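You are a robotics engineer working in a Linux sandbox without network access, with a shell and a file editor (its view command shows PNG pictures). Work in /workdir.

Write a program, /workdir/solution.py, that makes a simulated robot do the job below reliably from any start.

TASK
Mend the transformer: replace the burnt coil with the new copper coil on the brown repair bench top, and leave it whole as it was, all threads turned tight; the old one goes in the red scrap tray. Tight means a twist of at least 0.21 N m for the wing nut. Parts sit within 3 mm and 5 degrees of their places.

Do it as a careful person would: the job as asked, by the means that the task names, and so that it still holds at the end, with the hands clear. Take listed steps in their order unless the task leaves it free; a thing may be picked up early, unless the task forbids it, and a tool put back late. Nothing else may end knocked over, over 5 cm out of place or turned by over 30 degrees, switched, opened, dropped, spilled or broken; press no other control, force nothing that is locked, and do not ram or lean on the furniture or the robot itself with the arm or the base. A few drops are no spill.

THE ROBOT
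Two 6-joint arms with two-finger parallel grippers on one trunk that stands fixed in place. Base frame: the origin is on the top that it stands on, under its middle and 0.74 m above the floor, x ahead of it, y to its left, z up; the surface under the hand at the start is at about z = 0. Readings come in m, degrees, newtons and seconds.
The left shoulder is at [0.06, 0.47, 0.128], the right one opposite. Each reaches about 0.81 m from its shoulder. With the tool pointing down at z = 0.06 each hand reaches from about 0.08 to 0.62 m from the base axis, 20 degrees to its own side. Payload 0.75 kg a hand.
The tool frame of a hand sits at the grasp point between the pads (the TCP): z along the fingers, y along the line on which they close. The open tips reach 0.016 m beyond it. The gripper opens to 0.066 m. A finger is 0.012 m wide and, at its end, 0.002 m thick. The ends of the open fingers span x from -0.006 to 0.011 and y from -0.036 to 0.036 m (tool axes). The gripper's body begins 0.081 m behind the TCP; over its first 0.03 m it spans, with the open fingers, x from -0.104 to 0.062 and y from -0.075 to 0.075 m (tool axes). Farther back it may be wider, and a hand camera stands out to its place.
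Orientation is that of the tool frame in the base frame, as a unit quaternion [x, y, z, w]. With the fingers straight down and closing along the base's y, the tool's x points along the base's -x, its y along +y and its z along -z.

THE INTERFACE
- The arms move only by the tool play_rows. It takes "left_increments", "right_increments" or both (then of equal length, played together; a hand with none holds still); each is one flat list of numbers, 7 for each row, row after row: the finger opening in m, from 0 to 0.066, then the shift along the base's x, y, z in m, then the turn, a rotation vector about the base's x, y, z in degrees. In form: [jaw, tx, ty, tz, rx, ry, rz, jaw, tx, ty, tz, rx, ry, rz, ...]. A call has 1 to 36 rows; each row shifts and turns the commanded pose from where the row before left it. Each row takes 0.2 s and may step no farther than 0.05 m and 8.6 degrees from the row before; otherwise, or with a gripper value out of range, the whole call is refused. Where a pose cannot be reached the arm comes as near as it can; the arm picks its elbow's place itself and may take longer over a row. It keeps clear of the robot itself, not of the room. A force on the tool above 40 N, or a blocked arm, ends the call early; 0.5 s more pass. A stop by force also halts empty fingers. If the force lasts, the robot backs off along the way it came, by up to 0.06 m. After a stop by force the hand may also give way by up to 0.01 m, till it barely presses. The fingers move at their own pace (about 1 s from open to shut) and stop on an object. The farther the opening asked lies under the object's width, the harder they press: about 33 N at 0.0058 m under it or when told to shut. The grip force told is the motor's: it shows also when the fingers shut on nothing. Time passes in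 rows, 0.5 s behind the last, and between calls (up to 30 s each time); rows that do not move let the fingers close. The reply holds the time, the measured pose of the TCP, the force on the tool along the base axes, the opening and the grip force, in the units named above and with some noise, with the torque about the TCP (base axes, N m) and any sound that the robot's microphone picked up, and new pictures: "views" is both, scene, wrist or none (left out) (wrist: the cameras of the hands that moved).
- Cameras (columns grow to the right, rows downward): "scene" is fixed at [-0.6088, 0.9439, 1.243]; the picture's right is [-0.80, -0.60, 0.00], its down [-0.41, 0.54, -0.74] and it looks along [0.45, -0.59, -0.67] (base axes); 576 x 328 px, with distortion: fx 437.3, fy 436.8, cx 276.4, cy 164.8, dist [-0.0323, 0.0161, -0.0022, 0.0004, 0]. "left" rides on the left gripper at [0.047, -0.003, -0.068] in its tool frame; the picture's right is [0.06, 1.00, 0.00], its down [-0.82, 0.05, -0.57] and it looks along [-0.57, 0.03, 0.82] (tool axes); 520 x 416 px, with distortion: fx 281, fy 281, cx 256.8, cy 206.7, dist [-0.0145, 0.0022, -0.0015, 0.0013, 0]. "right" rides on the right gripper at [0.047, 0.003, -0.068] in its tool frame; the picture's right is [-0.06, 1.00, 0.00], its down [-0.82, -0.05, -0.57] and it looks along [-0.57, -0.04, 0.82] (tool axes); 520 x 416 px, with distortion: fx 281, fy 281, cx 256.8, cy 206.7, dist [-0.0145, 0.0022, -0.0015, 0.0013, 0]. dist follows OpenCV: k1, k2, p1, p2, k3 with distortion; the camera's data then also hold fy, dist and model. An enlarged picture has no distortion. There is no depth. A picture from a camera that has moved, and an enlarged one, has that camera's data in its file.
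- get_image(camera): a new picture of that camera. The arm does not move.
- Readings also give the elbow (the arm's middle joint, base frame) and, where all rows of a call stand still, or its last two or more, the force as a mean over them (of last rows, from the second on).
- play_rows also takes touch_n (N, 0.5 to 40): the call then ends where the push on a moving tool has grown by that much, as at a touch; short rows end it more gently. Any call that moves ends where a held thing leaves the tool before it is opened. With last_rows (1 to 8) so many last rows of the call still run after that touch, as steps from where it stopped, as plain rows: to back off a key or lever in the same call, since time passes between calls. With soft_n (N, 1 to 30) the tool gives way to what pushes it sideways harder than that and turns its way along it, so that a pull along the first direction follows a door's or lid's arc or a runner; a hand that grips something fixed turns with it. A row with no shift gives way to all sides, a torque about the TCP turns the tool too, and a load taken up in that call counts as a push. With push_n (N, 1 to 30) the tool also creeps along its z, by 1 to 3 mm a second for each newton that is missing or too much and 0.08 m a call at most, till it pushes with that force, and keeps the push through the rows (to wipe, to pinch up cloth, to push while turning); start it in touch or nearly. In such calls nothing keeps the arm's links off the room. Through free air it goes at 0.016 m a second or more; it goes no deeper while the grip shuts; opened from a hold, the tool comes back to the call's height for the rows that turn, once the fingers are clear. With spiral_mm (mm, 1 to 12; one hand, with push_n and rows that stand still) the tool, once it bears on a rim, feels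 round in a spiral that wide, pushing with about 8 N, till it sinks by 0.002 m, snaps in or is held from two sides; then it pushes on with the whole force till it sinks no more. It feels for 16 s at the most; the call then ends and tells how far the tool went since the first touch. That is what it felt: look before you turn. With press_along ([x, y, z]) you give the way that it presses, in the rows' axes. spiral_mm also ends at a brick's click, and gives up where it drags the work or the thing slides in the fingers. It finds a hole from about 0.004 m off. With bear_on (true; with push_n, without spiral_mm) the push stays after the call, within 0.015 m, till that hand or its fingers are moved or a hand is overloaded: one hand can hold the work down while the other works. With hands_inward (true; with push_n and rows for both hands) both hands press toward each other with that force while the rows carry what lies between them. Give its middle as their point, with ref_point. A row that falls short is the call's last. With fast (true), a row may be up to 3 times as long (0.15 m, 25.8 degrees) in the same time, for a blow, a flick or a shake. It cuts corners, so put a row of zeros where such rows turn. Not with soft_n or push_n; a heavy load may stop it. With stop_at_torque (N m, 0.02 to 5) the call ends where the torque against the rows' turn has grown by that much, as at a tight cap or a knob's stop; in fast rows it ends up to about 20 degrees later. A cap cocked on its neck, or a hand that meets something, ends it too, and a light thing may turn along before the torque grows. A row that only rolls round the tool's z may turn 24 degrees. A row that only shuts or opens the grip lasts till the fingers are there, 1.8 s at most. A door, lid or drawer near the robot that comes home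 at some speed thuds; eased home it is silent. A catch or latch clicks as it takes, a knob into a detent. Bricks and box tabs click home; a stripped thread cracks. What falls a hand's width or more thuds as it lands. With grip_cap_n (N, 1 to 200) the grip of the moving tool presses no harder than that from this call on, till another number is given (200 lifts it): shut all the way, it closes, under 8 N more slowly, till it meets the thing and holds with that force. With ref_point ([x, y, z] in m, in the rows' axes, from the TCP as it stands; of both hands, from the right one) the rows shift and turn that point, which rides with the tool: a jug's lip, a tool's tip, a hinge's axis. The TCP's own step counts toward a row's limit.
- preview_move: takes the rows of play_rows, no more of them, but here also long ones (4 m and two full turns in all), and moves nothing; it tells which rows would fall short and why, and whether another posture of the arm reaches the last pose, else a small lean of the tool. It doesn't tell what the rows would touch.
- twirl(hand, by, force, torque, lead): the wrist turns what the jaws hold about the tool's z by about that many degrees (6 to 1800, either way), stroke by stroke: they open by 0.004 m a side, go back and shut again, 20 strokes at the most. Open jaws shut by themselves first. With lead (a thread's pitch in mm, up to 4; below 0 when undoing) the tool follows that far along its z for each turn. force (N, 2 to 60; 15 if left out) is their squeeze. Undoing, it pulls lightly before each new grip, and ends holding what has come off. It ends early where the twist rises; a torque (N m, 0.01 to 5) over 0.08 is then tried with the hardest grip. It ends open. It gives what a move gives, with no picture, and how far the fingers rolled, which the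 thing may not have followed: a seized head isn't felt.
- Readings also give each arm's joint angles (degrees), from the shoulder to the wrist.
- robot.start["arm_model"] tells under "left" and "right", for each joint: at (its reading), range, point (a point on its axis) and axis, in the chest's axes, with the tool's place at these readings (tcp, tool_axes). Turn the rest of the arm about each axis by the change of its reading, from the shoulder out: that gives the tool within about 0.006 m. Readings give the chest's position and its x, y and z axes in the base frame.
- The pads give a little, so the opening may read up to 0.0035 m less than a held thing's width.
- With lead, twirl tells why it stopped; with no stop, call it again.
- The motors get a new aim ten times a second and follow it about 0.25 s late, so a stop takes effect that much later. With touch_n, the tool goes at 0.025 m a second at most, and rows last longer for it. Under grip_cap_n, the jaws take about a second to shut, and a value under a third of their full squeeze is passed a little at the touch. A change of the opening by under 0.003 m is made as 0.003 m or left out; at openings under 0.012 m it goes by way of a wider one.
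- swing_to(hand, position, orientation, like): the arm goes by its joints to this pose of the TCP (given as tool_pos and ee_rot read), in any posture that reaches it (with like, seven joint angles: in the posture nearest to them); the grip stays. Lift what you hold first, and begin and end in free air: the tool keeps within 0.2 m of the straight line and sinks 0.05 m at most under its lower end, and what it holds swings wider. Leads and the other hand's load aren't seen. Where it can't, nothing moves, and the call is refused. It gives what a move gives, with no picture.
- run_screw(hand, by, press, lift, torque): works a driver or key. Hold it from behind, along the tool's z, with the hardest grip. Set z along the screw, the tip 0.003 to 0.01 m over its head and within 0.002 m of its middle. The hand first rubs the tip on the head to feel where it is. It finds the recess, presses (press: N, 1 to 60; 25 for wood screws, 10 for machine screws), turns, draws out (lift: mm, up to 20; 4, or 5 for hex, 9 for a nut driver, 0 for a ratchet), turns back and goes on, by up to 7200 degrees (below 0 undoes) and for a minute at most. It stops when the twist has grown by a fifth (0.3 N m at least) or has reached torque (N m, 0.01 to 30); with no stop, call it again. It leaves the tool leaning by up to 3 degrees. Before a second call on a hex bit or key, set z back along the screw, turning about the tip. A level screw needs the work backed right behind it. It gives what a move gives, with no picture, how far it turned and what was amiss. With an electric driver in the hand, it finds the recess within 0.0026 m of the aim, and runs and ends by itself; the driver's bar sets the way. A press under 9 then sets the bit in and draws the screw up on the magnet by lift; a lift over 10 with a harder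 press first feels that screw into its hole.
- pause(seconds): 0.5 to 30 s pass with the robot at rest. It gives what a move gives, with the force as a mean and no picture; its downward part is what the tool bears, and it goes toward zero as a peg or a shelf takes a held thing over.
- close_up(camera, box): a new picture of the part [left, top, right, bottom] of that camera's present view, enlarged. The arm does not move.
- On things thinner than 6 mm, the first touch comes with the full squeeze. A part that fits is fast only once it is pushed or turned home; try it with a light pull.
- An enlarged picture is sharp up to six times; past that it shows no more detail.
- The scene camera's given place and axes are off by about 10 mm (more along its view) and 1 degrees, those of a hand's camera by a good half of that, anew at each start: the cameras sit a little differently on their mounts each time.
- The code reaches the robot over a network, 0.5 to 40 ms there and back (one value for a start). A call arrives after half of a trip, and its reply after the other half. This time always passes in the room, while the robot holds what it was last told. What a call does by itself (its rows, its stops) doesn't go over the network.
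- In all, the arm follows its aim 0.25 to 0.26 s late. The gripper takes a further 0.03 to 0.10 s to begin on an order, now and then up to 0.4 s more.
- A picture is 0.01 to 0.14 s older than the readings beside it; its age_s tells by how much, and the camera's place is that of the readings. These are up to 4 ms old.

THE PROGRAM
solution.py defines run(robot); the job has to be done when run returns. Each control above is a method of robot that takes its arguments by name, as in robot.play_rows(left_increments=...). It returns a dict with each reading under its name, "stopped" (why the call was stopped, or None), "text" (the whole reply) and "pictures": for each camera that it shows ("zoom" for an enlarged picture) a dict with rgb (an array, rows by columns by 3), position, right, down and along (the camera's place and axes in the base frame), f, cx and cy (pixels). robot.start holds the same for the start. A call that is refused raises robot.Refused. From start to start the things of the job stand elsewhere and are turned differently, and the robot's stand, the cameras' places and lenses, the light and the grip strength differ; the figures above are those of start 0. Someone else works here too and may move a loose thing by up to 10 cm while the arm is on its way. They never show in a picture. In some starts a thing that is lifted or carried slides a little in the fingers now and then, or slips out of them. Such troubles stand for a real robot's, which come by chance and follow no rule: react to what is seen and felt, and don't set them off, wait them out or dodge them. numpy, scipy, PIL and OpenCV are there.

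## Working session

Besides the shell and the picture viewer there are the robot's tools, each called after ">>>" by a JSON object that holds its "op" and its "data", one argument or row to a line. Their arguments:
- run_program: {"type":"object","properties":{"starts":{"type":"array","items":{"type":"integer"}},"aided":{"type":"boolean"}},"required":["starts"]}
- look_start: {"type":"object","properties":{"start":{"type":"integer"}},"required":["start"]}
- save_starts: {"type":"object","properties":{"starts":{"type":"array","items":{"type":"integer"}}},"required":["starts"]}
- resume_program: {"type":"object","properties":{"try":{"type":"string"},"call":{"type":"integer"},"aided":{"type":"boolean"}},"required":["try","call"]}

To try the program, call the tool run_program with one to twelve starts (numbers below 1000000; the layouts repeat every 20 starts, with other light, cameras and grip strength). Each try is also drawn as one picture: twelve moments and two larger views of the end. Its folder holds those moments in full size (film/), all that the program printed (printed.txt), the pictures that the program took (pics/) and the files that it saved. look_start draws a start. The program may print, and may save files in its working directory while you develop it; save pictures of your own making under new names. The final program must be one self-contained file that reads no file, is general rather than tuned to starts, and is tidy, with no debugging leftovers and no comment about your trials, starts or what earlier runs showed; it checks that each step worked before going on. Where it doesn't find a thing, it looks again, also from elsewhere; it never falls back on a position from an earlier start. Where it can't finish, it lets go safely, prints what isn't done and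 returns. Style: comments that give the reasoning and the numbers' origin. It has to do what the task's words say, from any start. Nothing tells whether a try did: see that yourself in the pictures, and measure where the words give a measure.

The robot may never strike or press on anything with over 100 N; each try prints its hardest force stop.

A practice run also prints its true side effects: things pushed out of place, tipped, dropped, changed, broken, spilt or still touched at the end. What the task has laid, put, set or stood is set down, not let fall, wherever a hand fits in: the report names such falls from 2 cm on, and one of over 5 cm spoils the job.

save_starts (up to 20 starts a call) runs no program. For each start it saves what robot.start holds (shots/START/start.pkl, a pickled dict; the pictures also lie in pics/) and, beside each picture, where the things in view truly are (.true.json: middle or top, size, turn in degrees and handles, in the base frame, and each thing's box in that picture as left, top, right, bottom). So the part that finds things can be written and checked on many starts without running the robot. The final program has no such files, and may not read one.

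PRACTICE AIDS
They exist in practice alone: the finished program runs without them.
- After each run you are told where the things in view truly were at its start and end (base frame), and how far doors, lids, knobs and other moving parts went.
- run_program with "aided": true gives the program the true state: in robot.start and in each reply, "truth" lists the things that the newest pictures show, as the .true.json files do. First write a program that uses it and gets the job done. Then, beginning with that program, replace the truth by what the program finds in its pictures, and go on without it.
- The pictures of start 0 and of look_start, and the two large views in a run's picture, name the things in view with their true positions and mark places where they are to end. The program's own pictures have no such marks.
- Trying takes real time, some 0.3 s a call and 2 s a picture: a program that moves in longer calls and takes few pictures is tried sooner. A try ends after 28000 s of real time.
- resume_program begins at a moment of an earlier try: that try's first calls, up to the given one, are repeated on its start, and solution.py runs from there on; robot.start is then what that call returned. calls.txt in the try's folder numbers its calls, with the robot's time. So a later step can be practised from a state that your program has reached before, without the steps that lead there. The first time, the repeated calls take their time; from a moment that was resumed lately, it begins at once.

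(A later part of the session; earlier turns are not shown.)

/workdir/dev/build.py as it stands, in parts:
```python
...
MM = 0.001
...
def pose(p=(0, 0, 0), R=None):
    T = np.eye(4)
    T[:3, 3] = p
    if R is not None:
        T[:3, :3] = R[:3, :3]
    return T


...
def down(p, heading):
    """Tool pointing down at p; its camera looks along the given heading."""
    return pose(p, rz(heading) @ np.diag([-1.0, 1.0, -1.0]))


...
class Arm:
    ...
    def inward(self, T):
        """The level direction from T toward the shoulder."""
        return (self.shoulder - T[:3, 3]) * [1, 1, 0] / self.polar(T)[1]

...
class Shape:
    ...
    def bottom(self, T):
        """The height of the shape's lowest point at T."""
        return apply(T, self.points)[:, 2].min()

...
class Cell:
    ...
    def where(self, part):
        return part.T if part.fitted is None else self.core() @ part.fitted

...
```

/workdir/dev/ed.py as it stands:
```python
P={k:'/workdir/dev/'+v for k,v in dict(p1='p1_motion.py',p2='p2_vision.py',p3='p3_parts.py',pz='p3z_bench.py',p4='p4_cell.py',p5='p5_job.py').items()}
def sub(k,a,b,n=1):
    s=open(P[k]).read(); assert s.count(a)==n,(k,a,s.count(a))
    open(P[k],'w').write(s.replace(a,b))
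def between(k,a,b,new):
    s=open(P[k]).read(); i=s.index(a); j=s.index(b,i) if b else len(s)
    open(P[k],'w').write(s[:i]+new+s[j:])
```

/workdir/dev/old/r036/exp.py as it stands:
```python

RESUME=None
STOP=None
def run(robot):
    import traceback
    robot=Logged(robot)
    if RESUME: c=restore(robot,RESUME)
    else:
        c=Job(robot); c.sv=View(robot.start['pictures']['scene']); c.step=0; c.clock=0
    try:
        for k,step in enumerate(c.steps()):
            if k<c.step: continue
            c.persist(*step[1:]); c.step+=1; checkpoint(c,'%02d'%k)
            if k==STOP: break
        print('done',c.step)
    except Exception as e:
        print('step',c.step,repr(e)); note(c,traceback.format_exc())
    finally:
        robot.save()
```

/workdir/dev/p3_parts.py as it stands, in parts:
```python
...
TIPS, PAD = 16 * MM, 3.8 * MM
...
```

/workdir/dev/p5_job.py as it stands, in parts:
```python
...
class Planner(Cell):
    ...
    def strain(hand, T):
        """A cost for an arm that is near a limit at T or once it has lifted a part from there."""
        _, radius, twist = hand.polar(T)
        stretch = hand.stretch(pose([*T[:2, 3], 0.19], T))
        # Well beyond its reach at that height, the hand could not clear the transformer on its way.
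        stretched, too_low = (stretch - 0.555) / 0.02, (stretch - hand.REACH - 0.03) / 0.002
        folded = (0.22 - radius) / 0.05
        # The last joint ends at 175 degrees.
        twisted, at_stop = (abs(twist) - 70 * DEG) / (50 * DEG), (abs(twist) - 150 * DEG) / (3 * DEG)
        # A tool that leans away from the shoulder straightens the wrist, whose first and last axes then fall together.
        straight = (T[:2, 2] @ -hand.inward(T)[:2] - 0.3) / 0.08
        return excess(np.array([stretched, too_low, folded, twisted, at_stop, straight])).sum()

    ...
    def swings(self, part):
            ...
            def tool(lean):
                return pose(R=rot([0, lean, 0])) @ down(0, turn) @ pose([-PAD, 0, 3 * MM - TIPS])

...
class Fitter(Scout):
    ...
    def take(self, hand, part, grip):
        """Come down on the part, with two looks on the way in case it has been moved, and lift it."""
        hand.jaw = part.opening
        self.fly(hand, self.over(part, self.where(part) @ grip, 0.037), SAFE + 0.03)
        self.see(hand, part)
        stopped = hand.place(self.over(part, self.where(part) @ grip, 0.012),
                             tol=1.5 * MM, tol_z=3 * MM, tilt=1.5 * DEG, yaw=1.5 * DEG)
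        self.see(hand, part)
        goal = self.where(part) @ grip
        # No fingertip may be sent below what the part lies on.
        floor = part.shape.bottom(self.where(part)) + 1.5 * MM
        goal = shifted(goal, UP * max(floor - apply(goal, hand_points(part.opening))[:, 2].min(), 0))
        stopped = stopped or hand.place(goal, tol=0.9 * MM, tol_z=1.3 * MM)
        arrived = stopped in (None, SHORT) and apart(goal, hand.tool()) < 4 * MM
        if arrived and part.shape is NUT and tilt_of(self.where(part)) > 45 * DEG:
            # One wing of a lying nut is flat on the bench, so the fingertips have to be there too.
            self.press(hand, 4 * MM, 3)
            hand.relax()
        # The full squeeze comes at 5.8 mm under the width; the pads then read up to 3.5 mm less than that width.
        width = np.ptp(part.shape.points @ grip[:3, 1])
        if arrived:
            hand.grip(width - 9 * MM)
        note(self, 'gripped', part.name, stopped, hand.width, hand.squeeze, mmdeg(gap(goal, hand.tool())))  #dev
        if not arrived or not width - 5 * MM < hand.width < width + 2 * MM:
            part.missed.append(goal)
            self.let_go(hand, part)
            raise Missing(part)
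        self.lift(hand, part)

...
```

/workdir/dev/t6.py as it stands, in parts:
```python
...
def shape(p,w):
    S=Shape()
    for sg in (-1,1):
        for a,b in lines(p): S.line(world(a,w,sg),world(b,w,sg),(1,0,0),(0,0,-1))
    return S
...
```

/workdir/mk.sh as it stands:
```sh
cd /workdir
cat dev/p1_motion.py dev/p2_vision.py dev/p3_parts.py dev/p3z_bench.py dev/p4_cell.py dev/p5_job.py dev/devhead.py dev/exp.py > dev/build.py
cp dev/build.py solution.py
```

View /tmp/m.png

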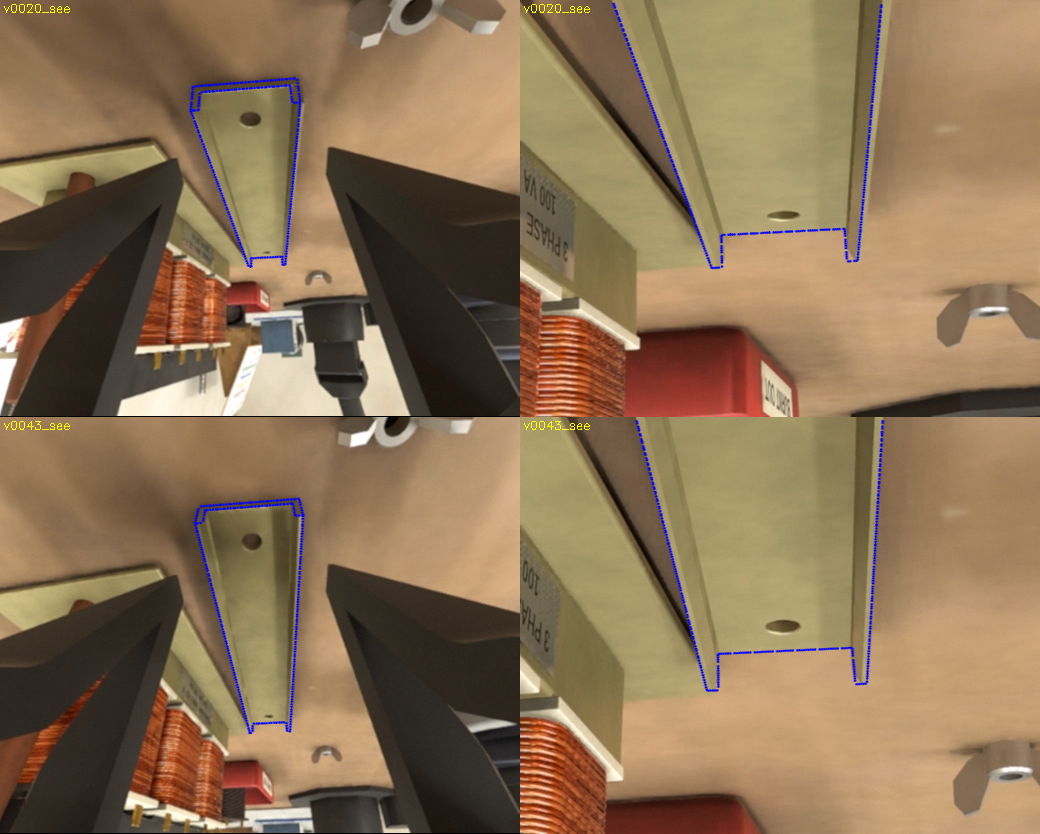

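```bash
cd /workdir; cat dev/p4_cell.py
```

```text
# ---------------------------------------------------------------- hands and their errors

class Hand(Arm):
    """An arm whose true pose is kept known through its camera.

    It has 18 numbers in the cell's state: the offsets of the six joints, the shift and turn of the
    camera on its mount, and a remainder that holds only near the pose from which it was seen.
    """

    # The doubts at the start. The fingertips are 2 to 6 degrees from where they are read, mostly
    # through the wrist; a hand camera is off by half of the scene camera's 10 mm and 1 degree.
    SPREAD = np.r_[np.array([1.0, 0.8, 0.8, 2.5, 1.5, 2.5]) * DEG, [5 * MM] * 3, [0.6 * DEG] * 3,
                   np.array([0.5, 0.5, 0.8]) * MM, [0.2 * DEG] * 3]
    # Upper arm and forearm make 0.606 m; at this stretch the elbow is still bent by 25 degrees.
    REACH = 0.592

    def __init__(self, cell, side, first):
        super().__init__(cell, side)
        self.sign = np.sign(self.shoulder[1])
        self.own = slice(first, first + 18)
        picture = cell.robot.start['pictures'][side]
        self.lens = picture['f'], np.array([picture['cx'], picture['cy']]), np.array(picture['rgb'].shape[1::-1])
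        self.mount = inv(self.T) @ View(picture).T
        self.seen_from = self.T
        self.held, self.brown = None, None

    def fading(self, T):
        """The share of the remainder that still holds at T; sag and play change over some 15 cm."""
        d = gap(self.seen_from, T)
        return np.exp(-np.linalg.norm(d[:3]) / 0.15 - np.linalg.norm(d[3:]) / (120 * DEG))

    def tool(self, state=None):
        """Where the tool truly is."""
        e = (self.cell.state if state is None else state)[self.own]
        return moved(self.fk(self.q + e[:6]), e[12:] * self.fading(self.T))

    def twist(self):
        return self.polar(self.tool())[2]

    def eye(self, state=None):
        """The camera in the tool's frame."""
        return moved(self.mount, (self.cell.state if state is None else state)[self.own][6:12])

    def reading_for(self, T):
        """What the arm will read when the tool truly is at T."""
        e = self.cell.state[self.own]
        # The first and the last joint start from about the right angles, so that the posture stays the same.
        (azimuth, _, twist), was = self.polar(T), self.polar(self.T)
        q = self.q + e[:6]
        q[0] += wrap(azimuth - was[0]) * np.sign(self.axes[0, 2])
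        q[5] += (twist - was[2]) * np.sign(self.axes[5, 2])
        return self.fk(self.ik(moved(T, -e[12:] * self.fading(T)), q) - e[:6])

    # ------------------------------------------------------------ moving

    def aim(self, poses):
        stopped = super().aim(poses)
        if stopped and self.held:
            # A call ends some tenths of a second after its load has slipped out, that is two rows on.
            here = np.argmin([np.abs(gap(T, self.T) * [1, 1, 1, 0.1, 0.1, 0.1]).max() for T in poses])
            self.check_grip(gap(poses[here], poses[max(here - 2, 0)])[:3])
        return stopped

    def move(self, *stations, step=0.025):
        return self.go(*[self.reading_for(T) for T in stations], step=step)

    def place(self, T, **bounds):
        """Bring the tool to T, within the bounds for settling. Returns why it was stopped, if it was."""
        d = gap(self.tool(), T)
        far = np.linalg.norm(d[:3]) > 4 * MM or np.linalg.norm(d[3:]) > 2 * DEG
        return (far and self.move(T, step=0.012)) or self.settle(self.reading_for(T), **bounds)

    def route(self, T, height, round_about=False):
        """Stations from here up to the given height, round the shoulder, and down to T."""
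        start = self.tool()
        (a0, r0, t0), (a1, r1, t1) = self.polar(start), self.polar(T)
        z0, z1 = max(start[2, 3], height), max(T[2, 3], height)
        # High up, the wrist has some 20 degrees of lean left; more is taken up on the way down.
        leans = [rotvec(inv(down(0, heading_of(S))) @ S) for S in (start, T)]
        l0, l1 = (lean / max(1, np.linalg.norm(lean) / (20 * DEG)) for lean in leans)

        def station(s, radius, lowest):
            azimuth = a0 + s * wrap(a1 - a0)
            S = down(self.around(azimuth, radius, z0 + s * (z1 - z0)), azimuth + t0 + s * (t1 - t0))
            S = S @ pose(R=rot(l0 + s * (l1 - l0)))
            while self.stretch(S) > self.REACH and S[2, 3] > lowest + 5 * MM:
                S = shifted(S, -5 * MM * UP)
            return S

        # The mast is 0.47 m from the shoulder: a wide swing keeps to an arc that leaves room for hand and load.
        arc = (0.24, 0.3) if round_about or abs(wrap(a1 - a0)) > 15 * DEG else (0.0, 1.0)
        n = int(max(abs(t1 - t0) / (30 * DEG), abs(wrap(a1 - a0)) / (10 * DEG))) + 1
        low = min(start[2, 3], T[2, 3])
        swing = [station(s, np.clip(r0 + s * (r1 - r0), *arc), low) for s in np.arange(n + 1) / n]
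        stations = [start]
        for S in [station(0, r0, start[2, 3]), *swing, station(1, r1, T[2, 3])]:
            if np.abs(gap(stations[-1], S)).max() > 2 * MM:
                stations.append(S)
        return stations + [T]

    def reaches(self, poses):
        """Whether the arm can go through these poses, within its limits and clear of the robot."""
        route = [self.command] + [self.reading_for(T) for T in poses]
        rows = np.concatenate([np.r_[self.jaw, gap(a, b) / ROW_UNITS] for a, b in zip(route, route[1:])])
        reply = self.cell.call('preview_move', **{self.side + '_increments': rows.tolist()})
        return 'every row is in reach' in reply['text']

    def can_work_at(self, T):
        """Whether the arm can get to T, with 12 mm to spare toward its own shoulder and 4 mm downward."""
        spare = shifted(T, 12 * MM * self.inward(T) - 4 * MM * UP)
        return self.reaches(self.route(spare, 0.22, True)[1:] + [T])

    # ------------------------------------------------------------ holding

    def grip(self, width):
        return self.rows([np.r_[width, np.zeros(6)]] * 2)

    def hold(self, part):
        self.held, self.weight = part, part.weight if part else 0.0

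    def check_grip(self, back=0.0):
        """The jaws are sent 9 mm under a part's width, so if they get there, or press no more, it is gone."""
        if self.width < self.jaw + 2 * MM or self.squeeze < 8:
            note(self.cell, 'GRIP', self.width, self.squeeze)  #dev
            part = self.held
            part.T = shifted(self.tool() @ part.in_hand, back)
            self.hold(None)
            self.jaw = OPEN
            raise Missing(part)

    # ------------------------------------------------------------ seeing

    def look(self, point=None, times=2.0, whole=True):
        """New pictures: the whole view and, if a point is given, the part around it, enlarged."""
        self.cell.age(self)
        views = []
        if whole:
            views.append(View(self.cell.call('get_image', camera=self.side)['pictures'][self.side]))
        if point is not None:
            f, centre, size = self.lens
            C = apply(inv(self.tool() @ self.eye()), point)
            half = size / times / 2
            middle = np.clip(f * C[:2] / max(C[2], 0.01) + centre, half, size - half)
            box = [float(x) for x in np.r_[middle - half, middle + half]]
            views.append(View(self.cell.call('close_up', camera=self.side, box=box)['pictures']['zoom']))
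        return self.posed(views)

    def inspect(self, part, T):
        """Pictures of a part at T. Of a long one, the far end tells where it lies along its length."""
        if part.shape is TRAY:
            return self.look()
        if not part.long:
            return self.look(apply(T, part.centre), 3.0 if part.shape is NUT else 1.5)
        ends = apply(T, [[end * (part.size[0] / 2 - 0.008), 0, part.size[2]] for end in (-1, 1)])
        return self.look(min(ends, key=lambda end: end @ self.tool()[:3, 0]), 4.0)

    def posed(self, views, load=True):
        """Give the views the camera's true pose, and the fingers and their load as a cover."""
        cover = Shape().add(finger_shape(self.width), self.tool(), edges=False)
        if load and self.held is not None:
            cover.add(self.held.shape, self.tool() @ self.held.in_hand, edges=False)
        for view in views:
            view.T, view.cover, view.brown = self.tool() @ self.eye(), cover, self.brown or view.brown
        return views

    def learn_mount(self, views):
        """Learn how the camera sits from where the fingers show in its pictures."""
        fingers = finger_shape(self.width)
        fingers.solids = []
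        for view in views:
            view.T, view.cover = self.eye(), Shape()
        fit = self.cell.learn(fingers, views, lambda state: inv(self.eye(state)), np.zeros(3), 0.6)
        self.posed(views)
        return fit

    def learn_pose(self, views, without=None, least=0.45):
        """Learn where hand and transformer are to each other. The part given may be off its place, so it only hides."""
        cell = self.cell
        shape = cell.assembly(without)
        if without is not None:
            # The channel hides too much to do without, and is in its place until it has been moved.
            shape.add(without.shape, without.fitted, edges=without.shape is CHANNEL and not without.moved)
        fit = cell.learn(shape, views, lambda state: inv(self.tool(state) @ self.eye(state)) @ cell.core(state),
                         self.tool()[:3, 3], least)
        self.posed(views)
        return fit

    def learn_load(self, views):
        """Fit the held part in the hand: it can slide and swivel only in the plane of the pads."""
        part = self.held
        self.posed(views, load=False)
        # Closing, the pads have squared the part and brought it to their middle.
        tool, tips = self.tool(), np.array([0, 0, 0.012])
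        across = max(*part.in_hand[:3, :3].T, *-part.in_hand[:3, :3].T, key=lambda axis: axis[1])
        guess = pose(tips, rot(np.cross(across, [0, 1, 0]))) @ pose(-tips) @ part.in_hand
        guess[1, 3] -= apply(guess, part.centre)[1]
        # A nut, held by its wing tips alone, can also twist about its own axis.
        twist, axis = (8.0, guess[:3, 2]) if part.shape is NUT else (0.6, UP)
        turns = np.c_[np.cross([0, 1, 0], axis), [0, 1, 0], axis]
        axes = block_diag(tool[:3, :3], tool[:3, :3] @ turns)
        fits = []
        for wide in (1, 3):
            spread = wide * np.r_[np.array([3.0, 0.4, 2.5]) * MM, np.array([0.4, 4.0, twist]) * DEG]
            fits.append(part.fit(views, tool @ guess, axes * spread ** 2 @ axes.T, apply(tool, tips)))
            if fits[-1].match >= part.least + 0.1:
                break
        fit = max(fits, key=lambda f: f.match)
        fit.good = fit.match >= part.least - 0.05
        if fit.good:
            part.in_hand = inv(tool) @ fit.T
        self.posed(views)
        return fit


class Cell:
    """The robot and the parts. The state holds 18 errors for each hand and 6 for the transformer's pose."""

    def __init__(self, robot):
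        self.robot = robot
        self.hands = Hand(self, 'left', 0), Hand(self, 'right', 18)
        self.state = np.zeros(42)
        self.doubt = np.diag(np.r_[Hand.SPREAD, Hand.SPREAD, np.ones(6)] ** 2)
        self.core_guess = None
        self.bench = Bench()
        # Openings leave 5 mm or more on each side. The channel's web, 8 mm up, is what meets the studs.
        self.nuts = [Part(name + ' wing nut', NUT, at(x, 0, NUT_Z, np.pi / 2), (13, 33, 17),
                          opening=44, tips=4.5, entry=STUD_TOP, weight=0.1)
                     for name, x in (('right', STUD_X), ('left', -STUD_X))]
        self.channel = Part('clamp channel', CHANNEL, at(0, 0, CHANNEL_Z), (200, 35, 11),
                            opening=50, tips=3.5, entry=STUD_TOP - 8, weight=1.5)
        self.bar = Part('laminated bar', BAR, at(0, 0, BAR_Z), (160, 28, 16),
                        opening=40, tips=5, entry=SLEEVE_TOP, weight=3.0)
        *self.coils, self.new = (Part('coil', COIL, at(x, 0, COIL_Z), (46, 52, 52),
                                      opening=66, tips=36, entry=LEG_TOP, weight=1.5) for x in (*LEGS_X, 0))
        self.new.name, self.new.fitted, self.burnt = 'new coil', None, None
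        self.tray = Part('scrap tray', TRAY, None, (150, 120, 30))
        self.parts = [*self.nuts, self.channel, self.bar, *self.coils, self.new, self.tray]

    def call(self, name, **arguments):
        reply = getattr(self.robot, name)(**arguments)
        if 'left_tool_pos' in reply:
            for hand in self.hands:
                hand.read(reply)
            self.clock = reply['clock']  #dev
        return reply

    def core(self, state=None):
        """The transformer's pose."""
        return moved(self.core_guess, (self.state if state is None else state)[36:])

    def where(self, part):
        return part.T if part.fitted is None else self.core() @ part.fitted

    def above_core(self, point, margin=0.0):
        return bool(np.all(np.abs(apply(inv(self.core()), point)[:2]) < np.array([0.1, 0.028]) + margin))

    def assembly(self, without=None):
        """The transformer as it now is. Only what has never been moved is exact enough to steer by."""
        s = Shape().add(CORE)
        if self.bar.fitted is None:
            for x in LEGS_X:
                s.add(LEG, at(x))
        for part in self.parts:
            if part.fitted is not None and part is not without:
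                s.add(part.shape, part.fitted, edges=part.shape is not NUT and not part.moved)
        return s

    def reset_core(self, T):
        """Start afresh from a sighting of the transformer at T, which may be some centimetres off but stands level."""
        self.core_guess, self.state[36:] = level(T), 0
        self.doubt[36:], self.doubt[:, 36:] = 0, 0
        self.doubt[36:, 36:] = np.diag(np.r_[25 * MM, 25 * MM, 1 * MM, 0.15 * DEG, 0.15 * DEG, 4 * DEG] ** 2)

    def age(self, hand):
        """The filter's step from one look to the next: the hand's remainder fades, and the transformer may creep."""
        kept = np.ones(42)
        remainder = slice(hand.own.start + 12, hand.own.stop)
        kept[remainder] = 0.95 * hand.fading(hand.T)
        fresh = np.zeros(42)
        fresh[remainder] = (1 - kept[remainder] ** 2) * Hand.SPREAD[12:] ** 2
        fresh[[36, 37, 41]] = (0.15 * MM) ** 2, (0.15 * MM) ** 2, (0.05 * DEG) ** 2
        self.state = self.state * kept
        self.doubt = self.doubt * np.outer(kept, kept) + np.diag(fresh)
        hand.seen_from = hand.T

    def learn(self, shape, views, in_camera, pivot, least):
        """The filter's update: fit a shape whose pose in the camera's frame follows from the state."""
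        camera = views[0].T
        guess = camera @ in_camera(self.state)

        def offset(state):
            D = camera @ in_camera(state) @ inv(guess)
            return np.r_[apply(D, pivot) - pivot, rotvec(D)]

        def slopes(state):
            x = offset(state)
            return x, np.array([offset(state + 1e-5 * e) - x for e in np.eye(42)]).T / 1e-5

        # The search is somewhat wider than the filter's own doubt, in case that is too sure.
        x, G = slopes(self.state)
        spread = 2 * G @ self.doubt @ G.T + np.diag(np.r_[[0.7 * MM] * 3, [0.3 * DEG] * 3] ** 2)
        fit = Fit(shape, views[:1], guess, spread, pivot).search()
        if len(views) > 1:
            fit.views = views
            fit.refine()
        fit.good = fit.match >= least and fit.count >= 40
        if fit.good:
            # Take the search's prior out again, and trust no picture beyond what the shapes are good for.
            total = np.linalg.inv(fit.cov)
            finest = np.diag(np.r_[[0.05 * MM] * 3, [0.04 * DEG] * 3] ** 2)
            damping = np.linalg.inv(np.eye(6) + (total - fit.weight) @ finest)
            H, b = damping @ (total - fit.weight), damping @ total @ fit.x
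            before, weight = self.state, np.linalg.inv(self.doubt)
            for k in range(3):
                if k:
                    x, G = slopes(self.state)
                self.doubt = np.linalg.inv(weight + G.T @ H @ G)
                self.state = self.state + self.doubt @ (G.T @ (b - H @ x) - weight @ (self.state - before))
        return fit
```

```bash
cd /workdir; cat > /tmp/e1.py <<'EOF'
from ed import *
sub('p5', """        # No fingertip may be sent below what the part lies on.
        floor = part.shape.bottom(self.where(part)) + 1.5 * MM
""", """        # The fingertips keep 3 mm above what the part lies on, which is as well as its height is seen.
        floor = part.shape.bottom(self.where(part)) + 3 * MM
""")
sub('p5', "-hand.inward(T)[:2] - 0.3) / 0.08", "-hand.inward(T)[:2] - 0.3) / 0.05")
sub('p5', "down(0, turn) @ pose([-PAD, 0, 3 * MM - TIPS])", "down(0, turn) @ pose([-PAD, 0, 2 * MM - TIPS])")
EOF
cd dev; PYTHONPATH=. python3 /tmp/e1.py; cd ..; cat dev/exp_slip.py; cp dev/exp_slip.py dev/exp.py; sh mk.sh; python3 -c "import solution"; cat dev/u2.py
```

```text
def run(robot):
    import traceback
    robot=Logged(robot)
    c=Job(robot); c.sv=View(robot.start['pictures']['scene']); c.step=0; c.clock=0
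    rng=np.random.default_rng(int(abs(robot.start['left_tool_pos'][0])*1e4)+int(robot.start['pictures']['left']['rgb'].sum()))
    plain=Hand.aim; st=dict(step=-1,busy=False,left=None)
    def aim(self,poses,**o):
        part=self.held
        if part is None or part.shape is NUT or st['busy'] or st['step']==c.step: return plain(self,poses,**o)
        if st['left'] is None: st['left']=rng.uniform(0,1)*(1.8 if c.step<7 else 2.2)
        last=self.command
        for k,T in enumerate(poses):
            S=shifted(self.tool(),T[:3,3]-self.command[:3,3])@part.in_hand
            low=apply(S,part.corners)[:,2].min()-(0.08 if c.above_core(S[:3,3],0.02) else 0)
            st['left']-=np.linalg.norm(gap(last,T)[:3])/(0.2 if low<0.06 else 0.7)+np.linalg.norm(gap(last,T)[3:])/8+1/300
            last=T
            if st['left']<0:
                st.update(busy=True,step=c.step,left=None)
                try:
                    plain(self,poses[:k+1],**o)
                    S=self.tool()@part.in_hand
                    note(c,'DROP',part.name,'core frame',mmdeg(gap(np.eye(4),inv(c.core())@S)))
                    self.grip(min(self.width+0.008,OPEN)); c.call('pause',seconds=0.5)
                finally: st['busy']=False
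                self.check_grip()
        return plain(self,poses,**o)
    Hand.aim=aim
    try:
        for k,step in enumerate(c.steps()):
            st['left']=None
            c.persist(*step[1:]); c.step+=1; checkpoint(c,'%02d'%k)
            if k==9: break
        print('done',c.step)
    except Exception as e:
        print('step',c.step,repr(e)); note(c,traceback.format_exc())
    finally:
        robot.save()
# offline replay of saved first searches: python3 dev/u2.py [run dirs...]
import sys,re,glob,os,gzip,time
os.environ['OMP_NUM_THREADS']=os.environ['OPENBLAS_NUM_THREADS']='1'
sys.path.insert(0,'/workdir/dev')
from t8 import *
G=g['Job'].search.__globals__
G['note']=lambda *a:None; G['keep']=lambda *a,**k:None
def cases(d):
    ck=None; L=open(d+'/notes.txt').read().split('\n'); out=[]
    for i,l in enumerate(L):
        m=re.search(r'== checkpoint (\d+)',l)
        if m: ck=d+'/ck_%s.pkl'%m.group(1)
        m=re.match(r"\[(\d+) .*MISHAP Missing \w+ \['(.+)'\]",l)
        if m and ck:
            n=int(m.group(1)); f=sorted(x for x in glob.glob(d+'/v*_search.pkl') if n<int(x.split('/v')[-1][:4])<n+22)
            loc=next((x for x in L[i:] if 'LOCATED' in x),None)
            if not f: continue
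            if loc:
                a,b=[np.array(x.split(),float) for x in re.findall(r'\[([-\d\. e+]+)\]',loc)[1:3]]
                first=int(loc[1:].split()[0])==int(f[0].split('/v')[-1][:4])
            else: a=b=None; first=False
            out.append((ck,m.group(2),f[0],a if first else None,b))
    return out
def setup(case):
    ck,name,f,a,b=case
    u=g['_U'](gzip.open(ck,'rb')); u.robot=None; c=u.load()
    part=next(p for p in c.parts if p.name==name)
    near=c.core()@part.seat if b is None else pose(b[:3]*MM,rot(b[3:]*DEG))
    part.T=part.fitted=None
    return c,part,near,load(f)[0]
def one(case):
    try:
        c,part,near,vs=setup(case); a=case[3]
        c.circle=lambda p,pl:(vs,vs); t=time.process_time()
        T=c.search(part,near)[0]
        if T is None: s='NONE'
        else:
            s='z %.0f up %.2f'%(part.shape.bottom(T)/MM,T[2,2])
            if a is not None:
                A=pose(a[:3]*MM,rot(a[3:]*DEG)); d=np.linalg.norm(apply(A,part.centre)-apply(T,part.centre))/MM; e=np.arccos(np.clip(A[:3,2]@T[:3,2],-1,1))/DEG
                s=('same ' if d<5 and e<12 else 'DIFF %.0f mm %.0f deg '%(d,e))+s
            else: s='NEW '+s+' off seat %s'%mmdeg(gap(c.core()@part.seat,T))[:3].round()
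        return '%s %s: %s (%.0fs)'%(case[2][5:-11],part.name,s,time.process_time()-t)
    except Exception as e: return '%s ERR %r'%(case[2],e)
if __name__=='__main__':
    from multiprocessing import Pool
    C=[x for d in sys.argv[1:] for x in cases(d)]
    with Pool(os.cpu_count()) as p:
        for s in p.imap(one,C): print(s,flush=True)
```

>>> {"op": "run_program", "data": {
  "starts": [1,5,9,12,3,14,18],
  "aided": true
}}

```text
start 1: the program ran to its end; ended at 1539 s after 839 calls; force stops 0; side effects: trafo burnt is still touched; trafo burnt was dropped, not set down; picture: runs/072_start1/film.png
truly, at the start (base frame, m): copper coil middle [0.255, 0.065, 0.056], turned -90.0 degrees; copper coil middle [0.2, -0.216, 0.03], turned -18.0 degrees; copper coil middle [0.255, -0.045, 0.056], turned -90.0 degrees; clamp channel middle [0.255, 0.01, 0.093], turned -90.0 degrees; wing nut middle [0.255, 0.096, 0.107], turned -90.0 degrees; wing nut middle [0.255, -0.076, 0.107], turned -90.0 degrees; burnt coil middle [0.255, 0.01, 0.056], turned -90.0 degrees; red scrap tray top [0.285, 0.285, 0.004], turned -90.0 degrees; transformer core middle [0.255, 0.01, 0.057], turned -90.0 degrees; leaflet middle [0.508, 0.052, 0.133], turned -94.0 degrees; red scrap tray middle [0.285, 0.285, 0.015], turned -90.0 degrees; yellow wound tooth middle [-0.015, -0.25, 0.034], turned -84.0 degrees
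truly, at the end (base frame, m): copper coil middle [0.255, 0.07, 0.056], turned -92.0 degrees; copper coil middle [0.29, 0.282, 0.034], turned -38.0 degrees; copper coil middle [0.251, -0.04, 0.056], turned -94.0 degrees; laminated bar middle [0.202, 0.088, 0.012], turned -83.0 degrees; clamp channel middle [0.044, 0.193, 0.006], turned -118.0 degrees; wing nut middle [0.111, 0.113, 0.009], turned -171.0 degrees; wing nut middle [0.124, -0.123, 0.009], turned 13.0 degrees; burnt coil middle [0.09, 0.334, 0.036], turned -96.0 degrees; red scrap tray top [0.285, 0.285, 0.004], turned -90.0 degrees; red scrap tray middle [0.285, 0.285, 0.015], turned -90.0 degrees; yellow wound tooth middle [-0.015, -0.25, 0.034], turned -84.0 degrees; transformer core middle [0.253, 0.015, 0.057], turned -92.0 degrees
step 7 Failed('the new coil is nowhere to be seen')

start 5: the program ran to its end; ended at 1066 s after 741 calls; force stops 0; side effects: none; picture: runs/072_start5/film.png
truly, at the start (base frame, m): copper coil middle [0.205, 0.065, 0.056], turned -90.0 degrees; copper coil middle [0.317, -0.06, 0.03], turned -166.0 degrees; copper coil middle [0.205, -0.045, 0.056], turned -90.0 degrees; laminated bar middle [0.205, 0.01, 0.088], turned -90.0 degrees; clamp channel middle [0.205, 0.01, 0.093], turned -90.0 degrees; wing nut middle [0.205, 0.096, 0.107], turned -90.0 degrees; wing nut middle [0.205, -0.076, 0.107], turned -90.0 degrees; burnt coil middle [0.205, 0.01, 0.056], turned -90.0 degrees; red scrap tray top [0.235, 0.285, 0.004], turned -90.0 degrees; transformer core middle [0.205, 0.01, 0.057], turned -90.0 degrees; leaflet middle [0.482, -0.03, 0.133], turned -83.0 degrees; red scrap tray middle [0.235, 0.285, 0.015], turned -90.0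 degrees
truly, at the end (base frame, m): copper coil middle [0.205, 0.065, 0.056], turned -90.0 degrees; copper coil middle [0.205, 0.01, 0.056], turned 90.0 degrees; copper coil middle [0.205, -0.045, 0.056], turned -90.0 degrees; clamp channel middle [0.206, 0.01, 0.094], turned -90.0 degrees; wing nut middle [0.077, 0.155, 0.009], turned -180.0 degrees; wing nut middle [0.108, -0.154, 0.009], turned -7.0 degrees; burnt coil middle [0.231, 0.286, 0.034], turned -49.0 degrees; transformer core middle [0.205, 0.01, 0.057], turned -90.0 degrees; leaflet middle [0.482, -0.03, 0.133], turned -83.0 degrees; yellow wound tooth middle [-0.065, -0.25, 0.034], turned -84.0 degrees; red scrap tray middle [0.235, 0.285, 0.015], turned -90.0 degrees
done 10

start 9: the program ran to its end; ended at 1033 s after 692 calls; force stops 0; side effects: none; picture: runs/072_start9/film.png
truly, at the start (base frame, m): copper coil middle [0.105, -0.035, 0.056], turned -90.0 degrees; copper coil middle [-0.174, -0.218, 0.03], turned -142.0 degrees; copper coil middle [0.105, -0.145, 0.056], turned -90.0 degrees; laminated bar middle [0.105, -0.09, 0.088], turned -90.0 degrees; clamp channel middle [0.105, -0.09, 0.093], turned -90.0 degrees; wing nut middle [0.105, -0.004, 0.107], turned -90.0 degrees; wing nut middle [0.105, -0.176, 0.107], turned -90.0 degrees; burnt coil middle [0.105, -0.09, 0.056], turned -90.0 degrees; red scrap tray top [0.135, 0.185, 0.004], turned -90.0 degrees; leaflet middle [0.383, -0.009, 0.133], turned -79.0 degrees
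truly, at the end (base frame, m): copper coil middle [0.105, -0.035, 0.056], turned -90.0 degrees; copper coil middle [0.105, -0.09, 0.056], turned -90.0 degrees; copper coil middle [0.105, -0.145, 0.056], turned -90.0 degrees; laminated bar middle [0.105, -0.089, 0.088], turned 90.0 degrees; clamp channel middle [0.105, -0.09, 0.094], turned -90.0 degrees; wing nut middle [-0.02, -0.226, 0.009], turned 18.0 degrees; wing nut middle [-0.037, -0.166, 0.009], turned 17.0 degrees; burnt coil middle [0.137, 0.185, 0.034], turned -76.0 degrees; red scrap tray top [0.135, 0.185, 0.004], turned -90.0 degrees; transformer core middle [0.105, -0.09, 0.057], turned -90.0 degrees; red scrap tray middle [0.135, 0.185, 0.015], turned -90.0 degrees; leaflet middle [0.383, -0.009, 0.133], turned -79.0 degrees; yellow wound tooth middle [-0.165, -0.35, 0.034], turned -84.0 degrees
done 10

start 12: the program ran to its end; ended at 774 s after 521 calls; force stops 0; side effects: trafo burnt was dropped, not set down; picture: runs/072_start12/film.png
truly, at the start (base frame, m): copper coil middle [0.255, 0.115, 0.056], turned -90.0 degrees; copper coil middle [0.018, -0.11, 0.03], turned 168.0 degrees; copper coil middle [0.255, 0.005, 0.056], turned -90.0 degrees; clamp channel middle [0.255, 0.06, 0.093], turned -90.0 degrees; wing nut middle [0.255, -0.026, 0.107], turned -90.0 degrees; burnt coil middle [0.255, 0.06, 0.056], turned -90.0 degrees; red scrap tray top [0.285, 0.335, 0.004], turned -90.0 degrees; red scrap tray middle [0.285, 0.335, 0.015], turned -90.0 degrees; leaflet middle [0.484, 0.09, 0.133], turned -86.0 degrees; transformer core middle [0.255, 0.06, 0.057], turned -90.0 degrees
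truly, at the end (base frame, m): copper coil middle [0.255, 0.115, 0.056], turned -90.0 degrees; copper coil middle [0.255, 0.06, 0.056], turned 90.0 degrees; copper coil middle [0.255, 0.005, 0.056], turned -90.0 degrees; laminated bar middle [0.342, 0.043, 0.011], turned -59.0 degrees; clamp channel middle [0.063, 0.197, 0.006], turned -113.0 degrees; wing nut middle [0.114, 0.12, 0.009], turned -169.0 degrees; wing nut middle [0.152, -0.125, 0.009], turned -14.0 degrees; burnt coil middle [0.289, 0.333, 0.034], turned -29.0 degrees; red scrap tray top [0.285, 0.335, 0.004], turned -90.0 degrees; transformer core middle [0.255, 0.06, 0.057], turned -90.0 degrees; leaflet middle [0.488, 0.091, 0.133], turned -85.0 degrees; yellow wound tooth middle [-0.015, -0.2, 0.034], turned -84.0 degrees; red scrap tray middle [0.285, 0.335, 0.015], turned -90.0 degrees
step 8 Failed('no hand can get at the laminated bar')

start 3: the program ran to its end; ended at 1222 s after 884 calls; force stops 0; side effects: none; picture: runs/072_start3/film.png
truly, at the start (base frame, m): copper coil middle [0.155, 0.015, 0.056], turned -90.0 degrees; copper coil middle [0.052, -0.159, 0.03], turned -130.0 degrees; copper coil middle [0.155, -0.095, 0.056], turned -90.0 degrees; laminated bar middle [0.155, -0.04, 0.088], turned -90.0 degrees; clamp channel middle [0.155, -0.04, 0.093], turned -90.0 degrees; wing nut middle [0.155, 0.046, 0.107], turned -90.0 degrees; wing nut middle [0.155, -0.126, 0.107], turned -90.0 degrees; burnt coil middle [0.155, -0.04, 0.056], turned -90.0 degrees; red scrap tray top [0.185, 0.235, 0.004], turned -90.0 degrees; leaflet middle [0.406, -0.135, 0.133], turned -106.0 degrees; red scrap tray middle [0.185, 0.235, 0.015], turned -90.0 degrees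; transformer core middle [0.155, -0.04, 0.057], turned -90.0 degrees
truly, at the end (base frame, m): copper coil middle [0.155, 0.015, 0.056], turned -90.0 degrees; copper coil middle [0.154, -0.04, 0.056], turned -90.0 degrees; copper coil middle [0.155, -0.095, 0.056], turned -90.0 degrees; laminated bar middle [0.154, -0.041, 0.088], turned -90.0 degrees; clamp channel middle [0.155, -0.04, 0.094], turned -90.0 degrees; wing nut middle [0.045, 0.17, 0.009], turned 176.0 degrees; wing nut middle [-0.054, -0.146, 0.006], turned 98.0 degrees; burnt coil middle [0.183, 0.235, 0.034], turned -63.0 degrees; red scrap tray top [0.185, 0.235, 0.004], turned -90.0 degrees; transformer core middle [0.155, -0.04, 0.057], turned -90.0 degrees; red scrap tray middle [0.185, 0.235, 0.015], turned -90.0 degrees; leaflet middle [0.406, -0.135, 0.133], turned -106.0 degrees
done 10

start 14: the program ran to its end; ended at 1258 s after 800 calls; force stops 0; side effects: trafo burnt was dropped, not set down; trafo yoke was dropped, not set down; picture: runs/072_start14/film.png
truly, at the start (base frame, m): copper coil middle [0.255, 0.015, 0.056], turned -90.0 degrees; copper coil middle [0.195, -0.374, 0.03], turned -38.0 degrees; copper coil middle [0.255, -0.095, 0.056], turned -90.0 degrees; clamp channel middle [0.255, -0.04, 0.093], turned -90.0 degrees; wing nut middle [0.255, 0.046, 0.107], turned -90.0 degrees; wing nut middle [0.255, -0.126, 0.107], turned -90.0 degrees; burnt coil middle [0.255, -0.04, 0.056], turned -90.0 degrees; red scrap tray top [0.285, 0.235, 0.004], turned -90.0 degrees; leaflet middle [0.454, -0.175, 0.133], turned -90.0 degrees; transformer core middle [0.255, -0.04, 0.057], turned -90.0 degrees; red scrap tray middle [0.285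, 0.235, 0.015], turned -90.0 degrees; yellow wound tooth middle [-0.015, -0.3, 0.034], turned -84.0 degrees
truly, at the end (base frame, m): copper coil middle [0.255, 0.015, 0.056], turned -90.0 degrees; copper coil middle [0.255, -0.039, 0.056], turned -90.0 degrees; copper coil middle [0.255, -0.095, 0.056], turned -90.0 degrees; laminated bar middle [0.255, -0.04, 0.088], turned -90.0 degrees; clamp channel middle [0.242, -0.105, 0.1], turned -76.0 degrees; wing nut middle [0.142, 0.125, 0.009], turned -166.0 degrees; wing nut middle [0.104, -0.119, 0.009], turned -7.0 degrees; burnt coil middle [0.284, 0.238, 0.034], turned 134.0 degrees; red scrap tray top [0.285, 0.235, 0.004], turned -90.0 degrees; transformer core middle [0.255, -0.04, 0.057], turned -90.0 degrees; leaflet middle [0.454, -0.175, 0.133], turned -90.0 degrees; red scrap tray middle [0.285, 0.235, 0.015], turned -90.0 degrees; yellow wound tooth middle [-0.015, -0.3, 0.034], turned -84.0 degrees
step 9 Failed('no hand can get at the clamp channel')

start 18: the program ran to its end; ended at 1038 s after 682 calls; force stops 0; side effects: trafo burnt was dropped, not set down; trafo yoke was dropped, not set down; trafo clamp was dropped, not set down; picture: runs/072_start18/film.png
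truly, at the start (base frame, m): copper coil middle [0.205, -0.035, 0.056], turned -90.0 degrees; copper coil middle [-0.026, -0.24, 0.03], turned 18.0 degrees; copper coil middle [0.205, -0.145, 0.056], turned -90.0 degrees; laminated bar middle [0.205, -0.09, 0.088], turned -90.0 degrees; clamp channel middle [0.205, -0.09, 0.093], turned -90.0 degrees; wing nut middle [0.205, -0.004, 0.107], turned -90.0 degrees; wing nut middle [0.205, -0.176, 0.107], turned -90.0 degrees; burnt coil middle [0.205, -0.09, 0.056], turned -90.0 degrees; red scrap tray top [0.235, 0.185, 0.004], turned -90.0 degrees; transformer core middle [0.205, -0.09, 0.057], turned -90.0 degrees; leaflet middle [0.468, -0.118, 0.133], turned -96.0 degrees; red scrap tray middle [0.235, 0.185, 0.015], turned -90.0 degrees
truly, at the end (base frame, m): copper coil middle [0.205, -0.035, 0.056], turned -90.0 degrees; copper coil middle [0.205, -0.09, 0.056], turned -90.0 degrees; copper coil middle [0.205, -0.145, 0.056], turned -90.0 degrees; laminated bar middle [0.205, -0.09, 0.088], turned -90.0 degrees; clamp channel middle [0.205, -0.089, 0.094], turned -90.0 degrees; wing nut middle [0.051, -0.157, 0.009], turned -25.0 degrees; burnt coil middle [0.254, 0.159, 0.034], turned -57.0 degrees; red scrap tray top [0.235, 0.185, 0.004], turned -90.0 degrees; transformer core middle [0.205, -0.09, 0.057], turned -90.0 degrees; red scrap tray middle [0.235, 0.185, 0.015], turned -90.0 degrees; leaflet middle [0.504, -0.086, 0.133], turned -90.0 degrees; yellow wound tooth middle [-0.065, -0.35, 0.034], turned -84.0 degrees
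done 10
```

```bash
cd /workdir; for s in 1 5 9 12 3 14 18; do echo "== $s drops $(grep -c DROP runs/072_start$s/notes.txt) grips $(grep -c 'GRIP' runs/072_start$s/notes.txt)"; done; for s in 1 12 14; do echo == $s; grep -E "DROP|ENDED|MISHAP|PLAN|LOCATED|strangers|checkpoint|back |pushed|hangs|perched" runs/072_start$s/notes.txt | cut -c1-170 | tail -32; done
```

```text
== 1 drops 3 grips 3
== 5 drops 6 grips 6
== 9 drops 6 grips 6
== 12 drops 5 grips 5
== 3 drops 6 grips 6
== 14 drops 6 grips 6
== 18 drops 6 grips 7
== 1
[345 495] LOCATED clamp channel True [258.43  14.22  87.42   0.07   0.04 -89.59] was [258.51  10.24 125.68  -0.33  -0.86 -89.67]
[379 534] == checkpoint 04 call 379
[398 556] DROP laminated bar core frame [-78.55 -34.97 138.98   0.11  -0.98  -0.33]
[400 558] MISHAP Missing lay_aside ['laminated bar']
[409 572] LOCATED laminated bar False [207.41  91.72   4.64  -3.48 -12.32 -80.49] was [223.34  92.41 143.41  -0.71  -1.5  -90.12]
[409 572] == checkpoint 05 call 409
[425 601] DROP burnt coil core frame [-78.88 -32.11 139.25   0.74  -0.58  -0.17]
[427 603] MISHAP Missing scrap ['burnt coil']
[436 618] strangers []
[466 686] strangers [[0.089, 0.337, 0.003], [0.223, -0.313, 0.003], [0.066, -0.361, 0.003]]
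[487 746] LOCATED burnt coil False [ 208.68 -225.84   68.92 -103.77  144.      4.52] was [226.31  92.73 142.17  -0.34  -1.6  -89.98]
[487 746] NO PLAN [123.46 128.87 149.23 230.19 287.01 448.78 547.69 687.77]
[502 794] pushed [ 37.81 112.47   1.71  -0.06  -0.4   -0.02] [-0.2 -0.4  1.1]
[504 799] MISHAP Missing scrap ['burnt coil']
[513 814] LOCATED burnt coil False [ 242.87 -119.4     1.97    0.12    0.75  165.12] was [ 244.79 -110.33   63.01 -105.04  143.69    3.57]
[544 877] MISHAP Missing scrap ['burnt coil']
[555 898] LOCATED burnt coil False [ 243.6  -119.38    1.56   -0.3     0.71  165.07] was [ 244.18 -117.43   -0.53   -0.81   -0.61  165.3 ]
[586 961] MISHAP Missing scrap ['burnt coil']
[597 982] LOCATED burnt coil False [ 243.78 -119.33    1.75   -0.2     0.79  165.16] was [ 244.47 -117.14   -0.65   -0.76   -0.66  165.41]
[628 1046] MISHAP Missing scrap ['burnt coil']
[640 1072] LOCATED burnt coil False [ 246.64 -121.88    1.57   -0.82    1.21  165.61] was [ 244.39 -117.29   -0.35   -0.68   -0.31  165.21]
[640 1072] NO PLAN [129.15 137.82 138.61 155.06 162.03 163.19 172.47 175.84]
[654 1123] pushed [-47.22  12.33   1.48   0.41  -0.69  -0.37] [-0.8 -1.1 -1. ]
[656 1127] MISHAP Missing scrap ['burnt coil']
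[665 1142] LOCATED burnt coil False [ 208.77 -112.      1.44   -0.18    0.89  155.8 ] was [ 198.07 -106.04    2.29   -0.38    0.32  165.31]
[702 1210] == checkpoint 06 call 702
[709 1221] MISHAP Missing install ['new coil']
[718 1238] strangers []
[749 1292] strangers [[0.205, 0.014, 0.003], [0.091, 0.333, 0.003], [0.262, 0.375, 0.003]]
[809 1454] strangers [[0.06, -0.36, 0.003], [-0.018, -0.228, 0.003], [-0.09, -0.41, 0.003]]
[839 1539] Traceback (most recent call last):
    c.persist(*step[1:]); c.step+=1; checkpoint(c,'%02d'%k)
== 12
[10 20] == checkpoint 00 call 10
[92 157] == checkpoint 01 call 92
[205 333] == checkpoint 02 call 205
[308 464] == checkpoint 03 call 308
[324 485] DROP clamp channel core frame [  0.58   0.87 113.57   0.09  -0.19   0.15]
[326 487] MISHAP Missing lay_aside ['clamp channel']
[335 502]    perched 0.72 n1208 [ 0.52  0.21 87.09 -0.56  0.18 -0.12]
[335 502] LOCATED clamp channel True [257.53  56.16  86.81  -0.29   0.61 -91.19] was [258.37  55.71 118.06  -0.27  -0.84 -90.91]
[369 540] == checkpoint 04 call 369
[387 560] DROP laminated bar core frame [-133.19  -91.95  139.46    0.49   -0.99   -2.56]
[389 562] MISHAP Missing lay_aside ['laminated bar']
[398 578] LOCATED laminated bar False [166.91 189.58  -9.     1.55  -2.68 -93.48] was [167.11 191.68 142.55  -0.68  -1.82 -93.66]
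[398 578] == checkpoint 05 call 398
[414 612] DROP burnt coil core frame [-280.71   30.09  176.09   -0.09   -0.34   61.58]
[416 614] MISHAP Missing scrap ['burnt coil']
[425 627] LOCATED burnt coil False [292.6  330.81   3.94   0.26   0.44 -29.66] was [290.65 336.98 176.6   -0.39  -0.33 -29.48]
[425 627] == checkpoint 06 call 425
[439 652] DROP new coil core frame [ 170.42 -236.74   19.66   -0.01   -0.16 -102.57]
[441 654] MISHAP Missing install ['new coil']
[451 674] LOCATED new coil False [  16.66 -110.42    1.32   -0.22    0.69  166.52] was [  16.55 -107.48   23.8     0.17   -0.83  166.4 ]
[493 735] == checkpoint 07 call 493
[510 757] DROP laminated bar core frame [ -0.34   0.1  138.01  -0.03  -0.42  44.71]
[512 760] MISHAP Missing install ['laminated bar']
[521 774] LOCATED laminated bar False [343.    37.03   0.38  -0.95   4.36 -59.37] was [257.55  55.32 140.27  -0.63  -0.52 -45.9 ]
[521 774] NO PLAN [356.6  363.73 376.26 376.77 377.38 377.98 384.66 392.09]
[521 774] NO PLAN []
[521 774] Traceback (most recent call last):
    c.persist(*step[1:]); c.step+=1; checkpoint(c,'%02d'%k)
== 14
[399 612] MISHAP Crooked lay_aside ['']
[422 647] == checkpoint 05 call 422
[441 677] DROP burnt coil core frame [-239.01  -63.49  149.16    0.69   -0.83    9.76]
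[443 679] MISHAP Missing scrap ['burnt coil']
[452 693] strangers [[0.192, 0.032, 0.003]]
[461 720] LOCATED burnt coil False [179.21  -3.37  23.24 -71.08 -67.9  -72.39] was [192.29 199.07 150.94  -0.18  -1.6  -79.93]
[461 720] NO PLAN [267.61 277.24 307.   318.21 321.63 330.24 335.91 338.32]
[477 776] pushed [ 1.75 49.03 -3.58 -0.35  0.08 -0.37] [-0.2  1.2 -1.4]
[479 780] MISHAP Missing scrap ['burnt coil']
[490 802] LOCATED burnt coil False [180.76  35.34  22.96 -75.67 -64.85 -76.97] was [181.7   47.04  19.79 -71.77 -67.49 -71.32]
[504 846] MISHAP Crooked scrap ['']
[554 900] == checkpoint 06 call 554
[585 920] MISHAP Crooked install ['']
[597 932] DROP new coil core frame [ 146.55  -96.75    6.62    0.15   -0.31 -108.87]
[599 934] MISHAP Missing install ['new coil']
[608 948] LOCATED new coil False [ 158.85 -188.66    1.44    0.14    0.72  160.73] was [ 157.67 -186.04    5.17   -0.08    0.33  161.05]
[613 972] MISHAP Missing install ['new coil']
[622 992] LOCATED new coil False [ 108.38 -176.73    1.5     2.2     0.32  164.88] was [ 158.85 -188.66    1.44    0.14    0.72  160.73]
[654 1056] == checkpoint 07 call 654
[672 1082] DROP laminated bar core frame [ 133.94 -238.38  139.73   -1.69   -0.23  -99.89]
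[674 1084] MISHAP Missing install ['laminated bar']
[683 1102] LOCATED laminated bar False [  15.47 -173.44   -1.98    4.26    9.03  170.7 ] was [  16.03 -172.26  138.74    1.64   -1.65  170.02]
[725 1159] MISHAP Crooked install ['']
[772 1216] == checkpoint 08 call 772
[789 1240] DROP clamp channel core frame [ 69.13  -3.59 135.83  -0.08   0.25  13.18]
[791 1242] MISHAP Missing install ['clamp channel']
[800 1258]    perched 0.63 n1166 [64.17 -8.49 96.32 51.46 -2.31 17.52]
[800 1258]    perched 0.64 n1166 [64.2  -8.48 96.33 51.47 -2.3  17.53]
[800 1258] LOCATED clamp channel False [ 245.61 -102.95   95.09   36.92  -40.31  -66.25] was [ 249.56 -106.75  135.77    0.42    0.16  -76.75]
[800 1258] NO PLAN [130.77 138.33 147.85 204.99 294.11 324.69 384.58 427.43]
[800 1258] Traceback (most recent call last):
    c.persist(*step[1:]); c.step+=1; checkpoint(c,'%02d'%k)
```

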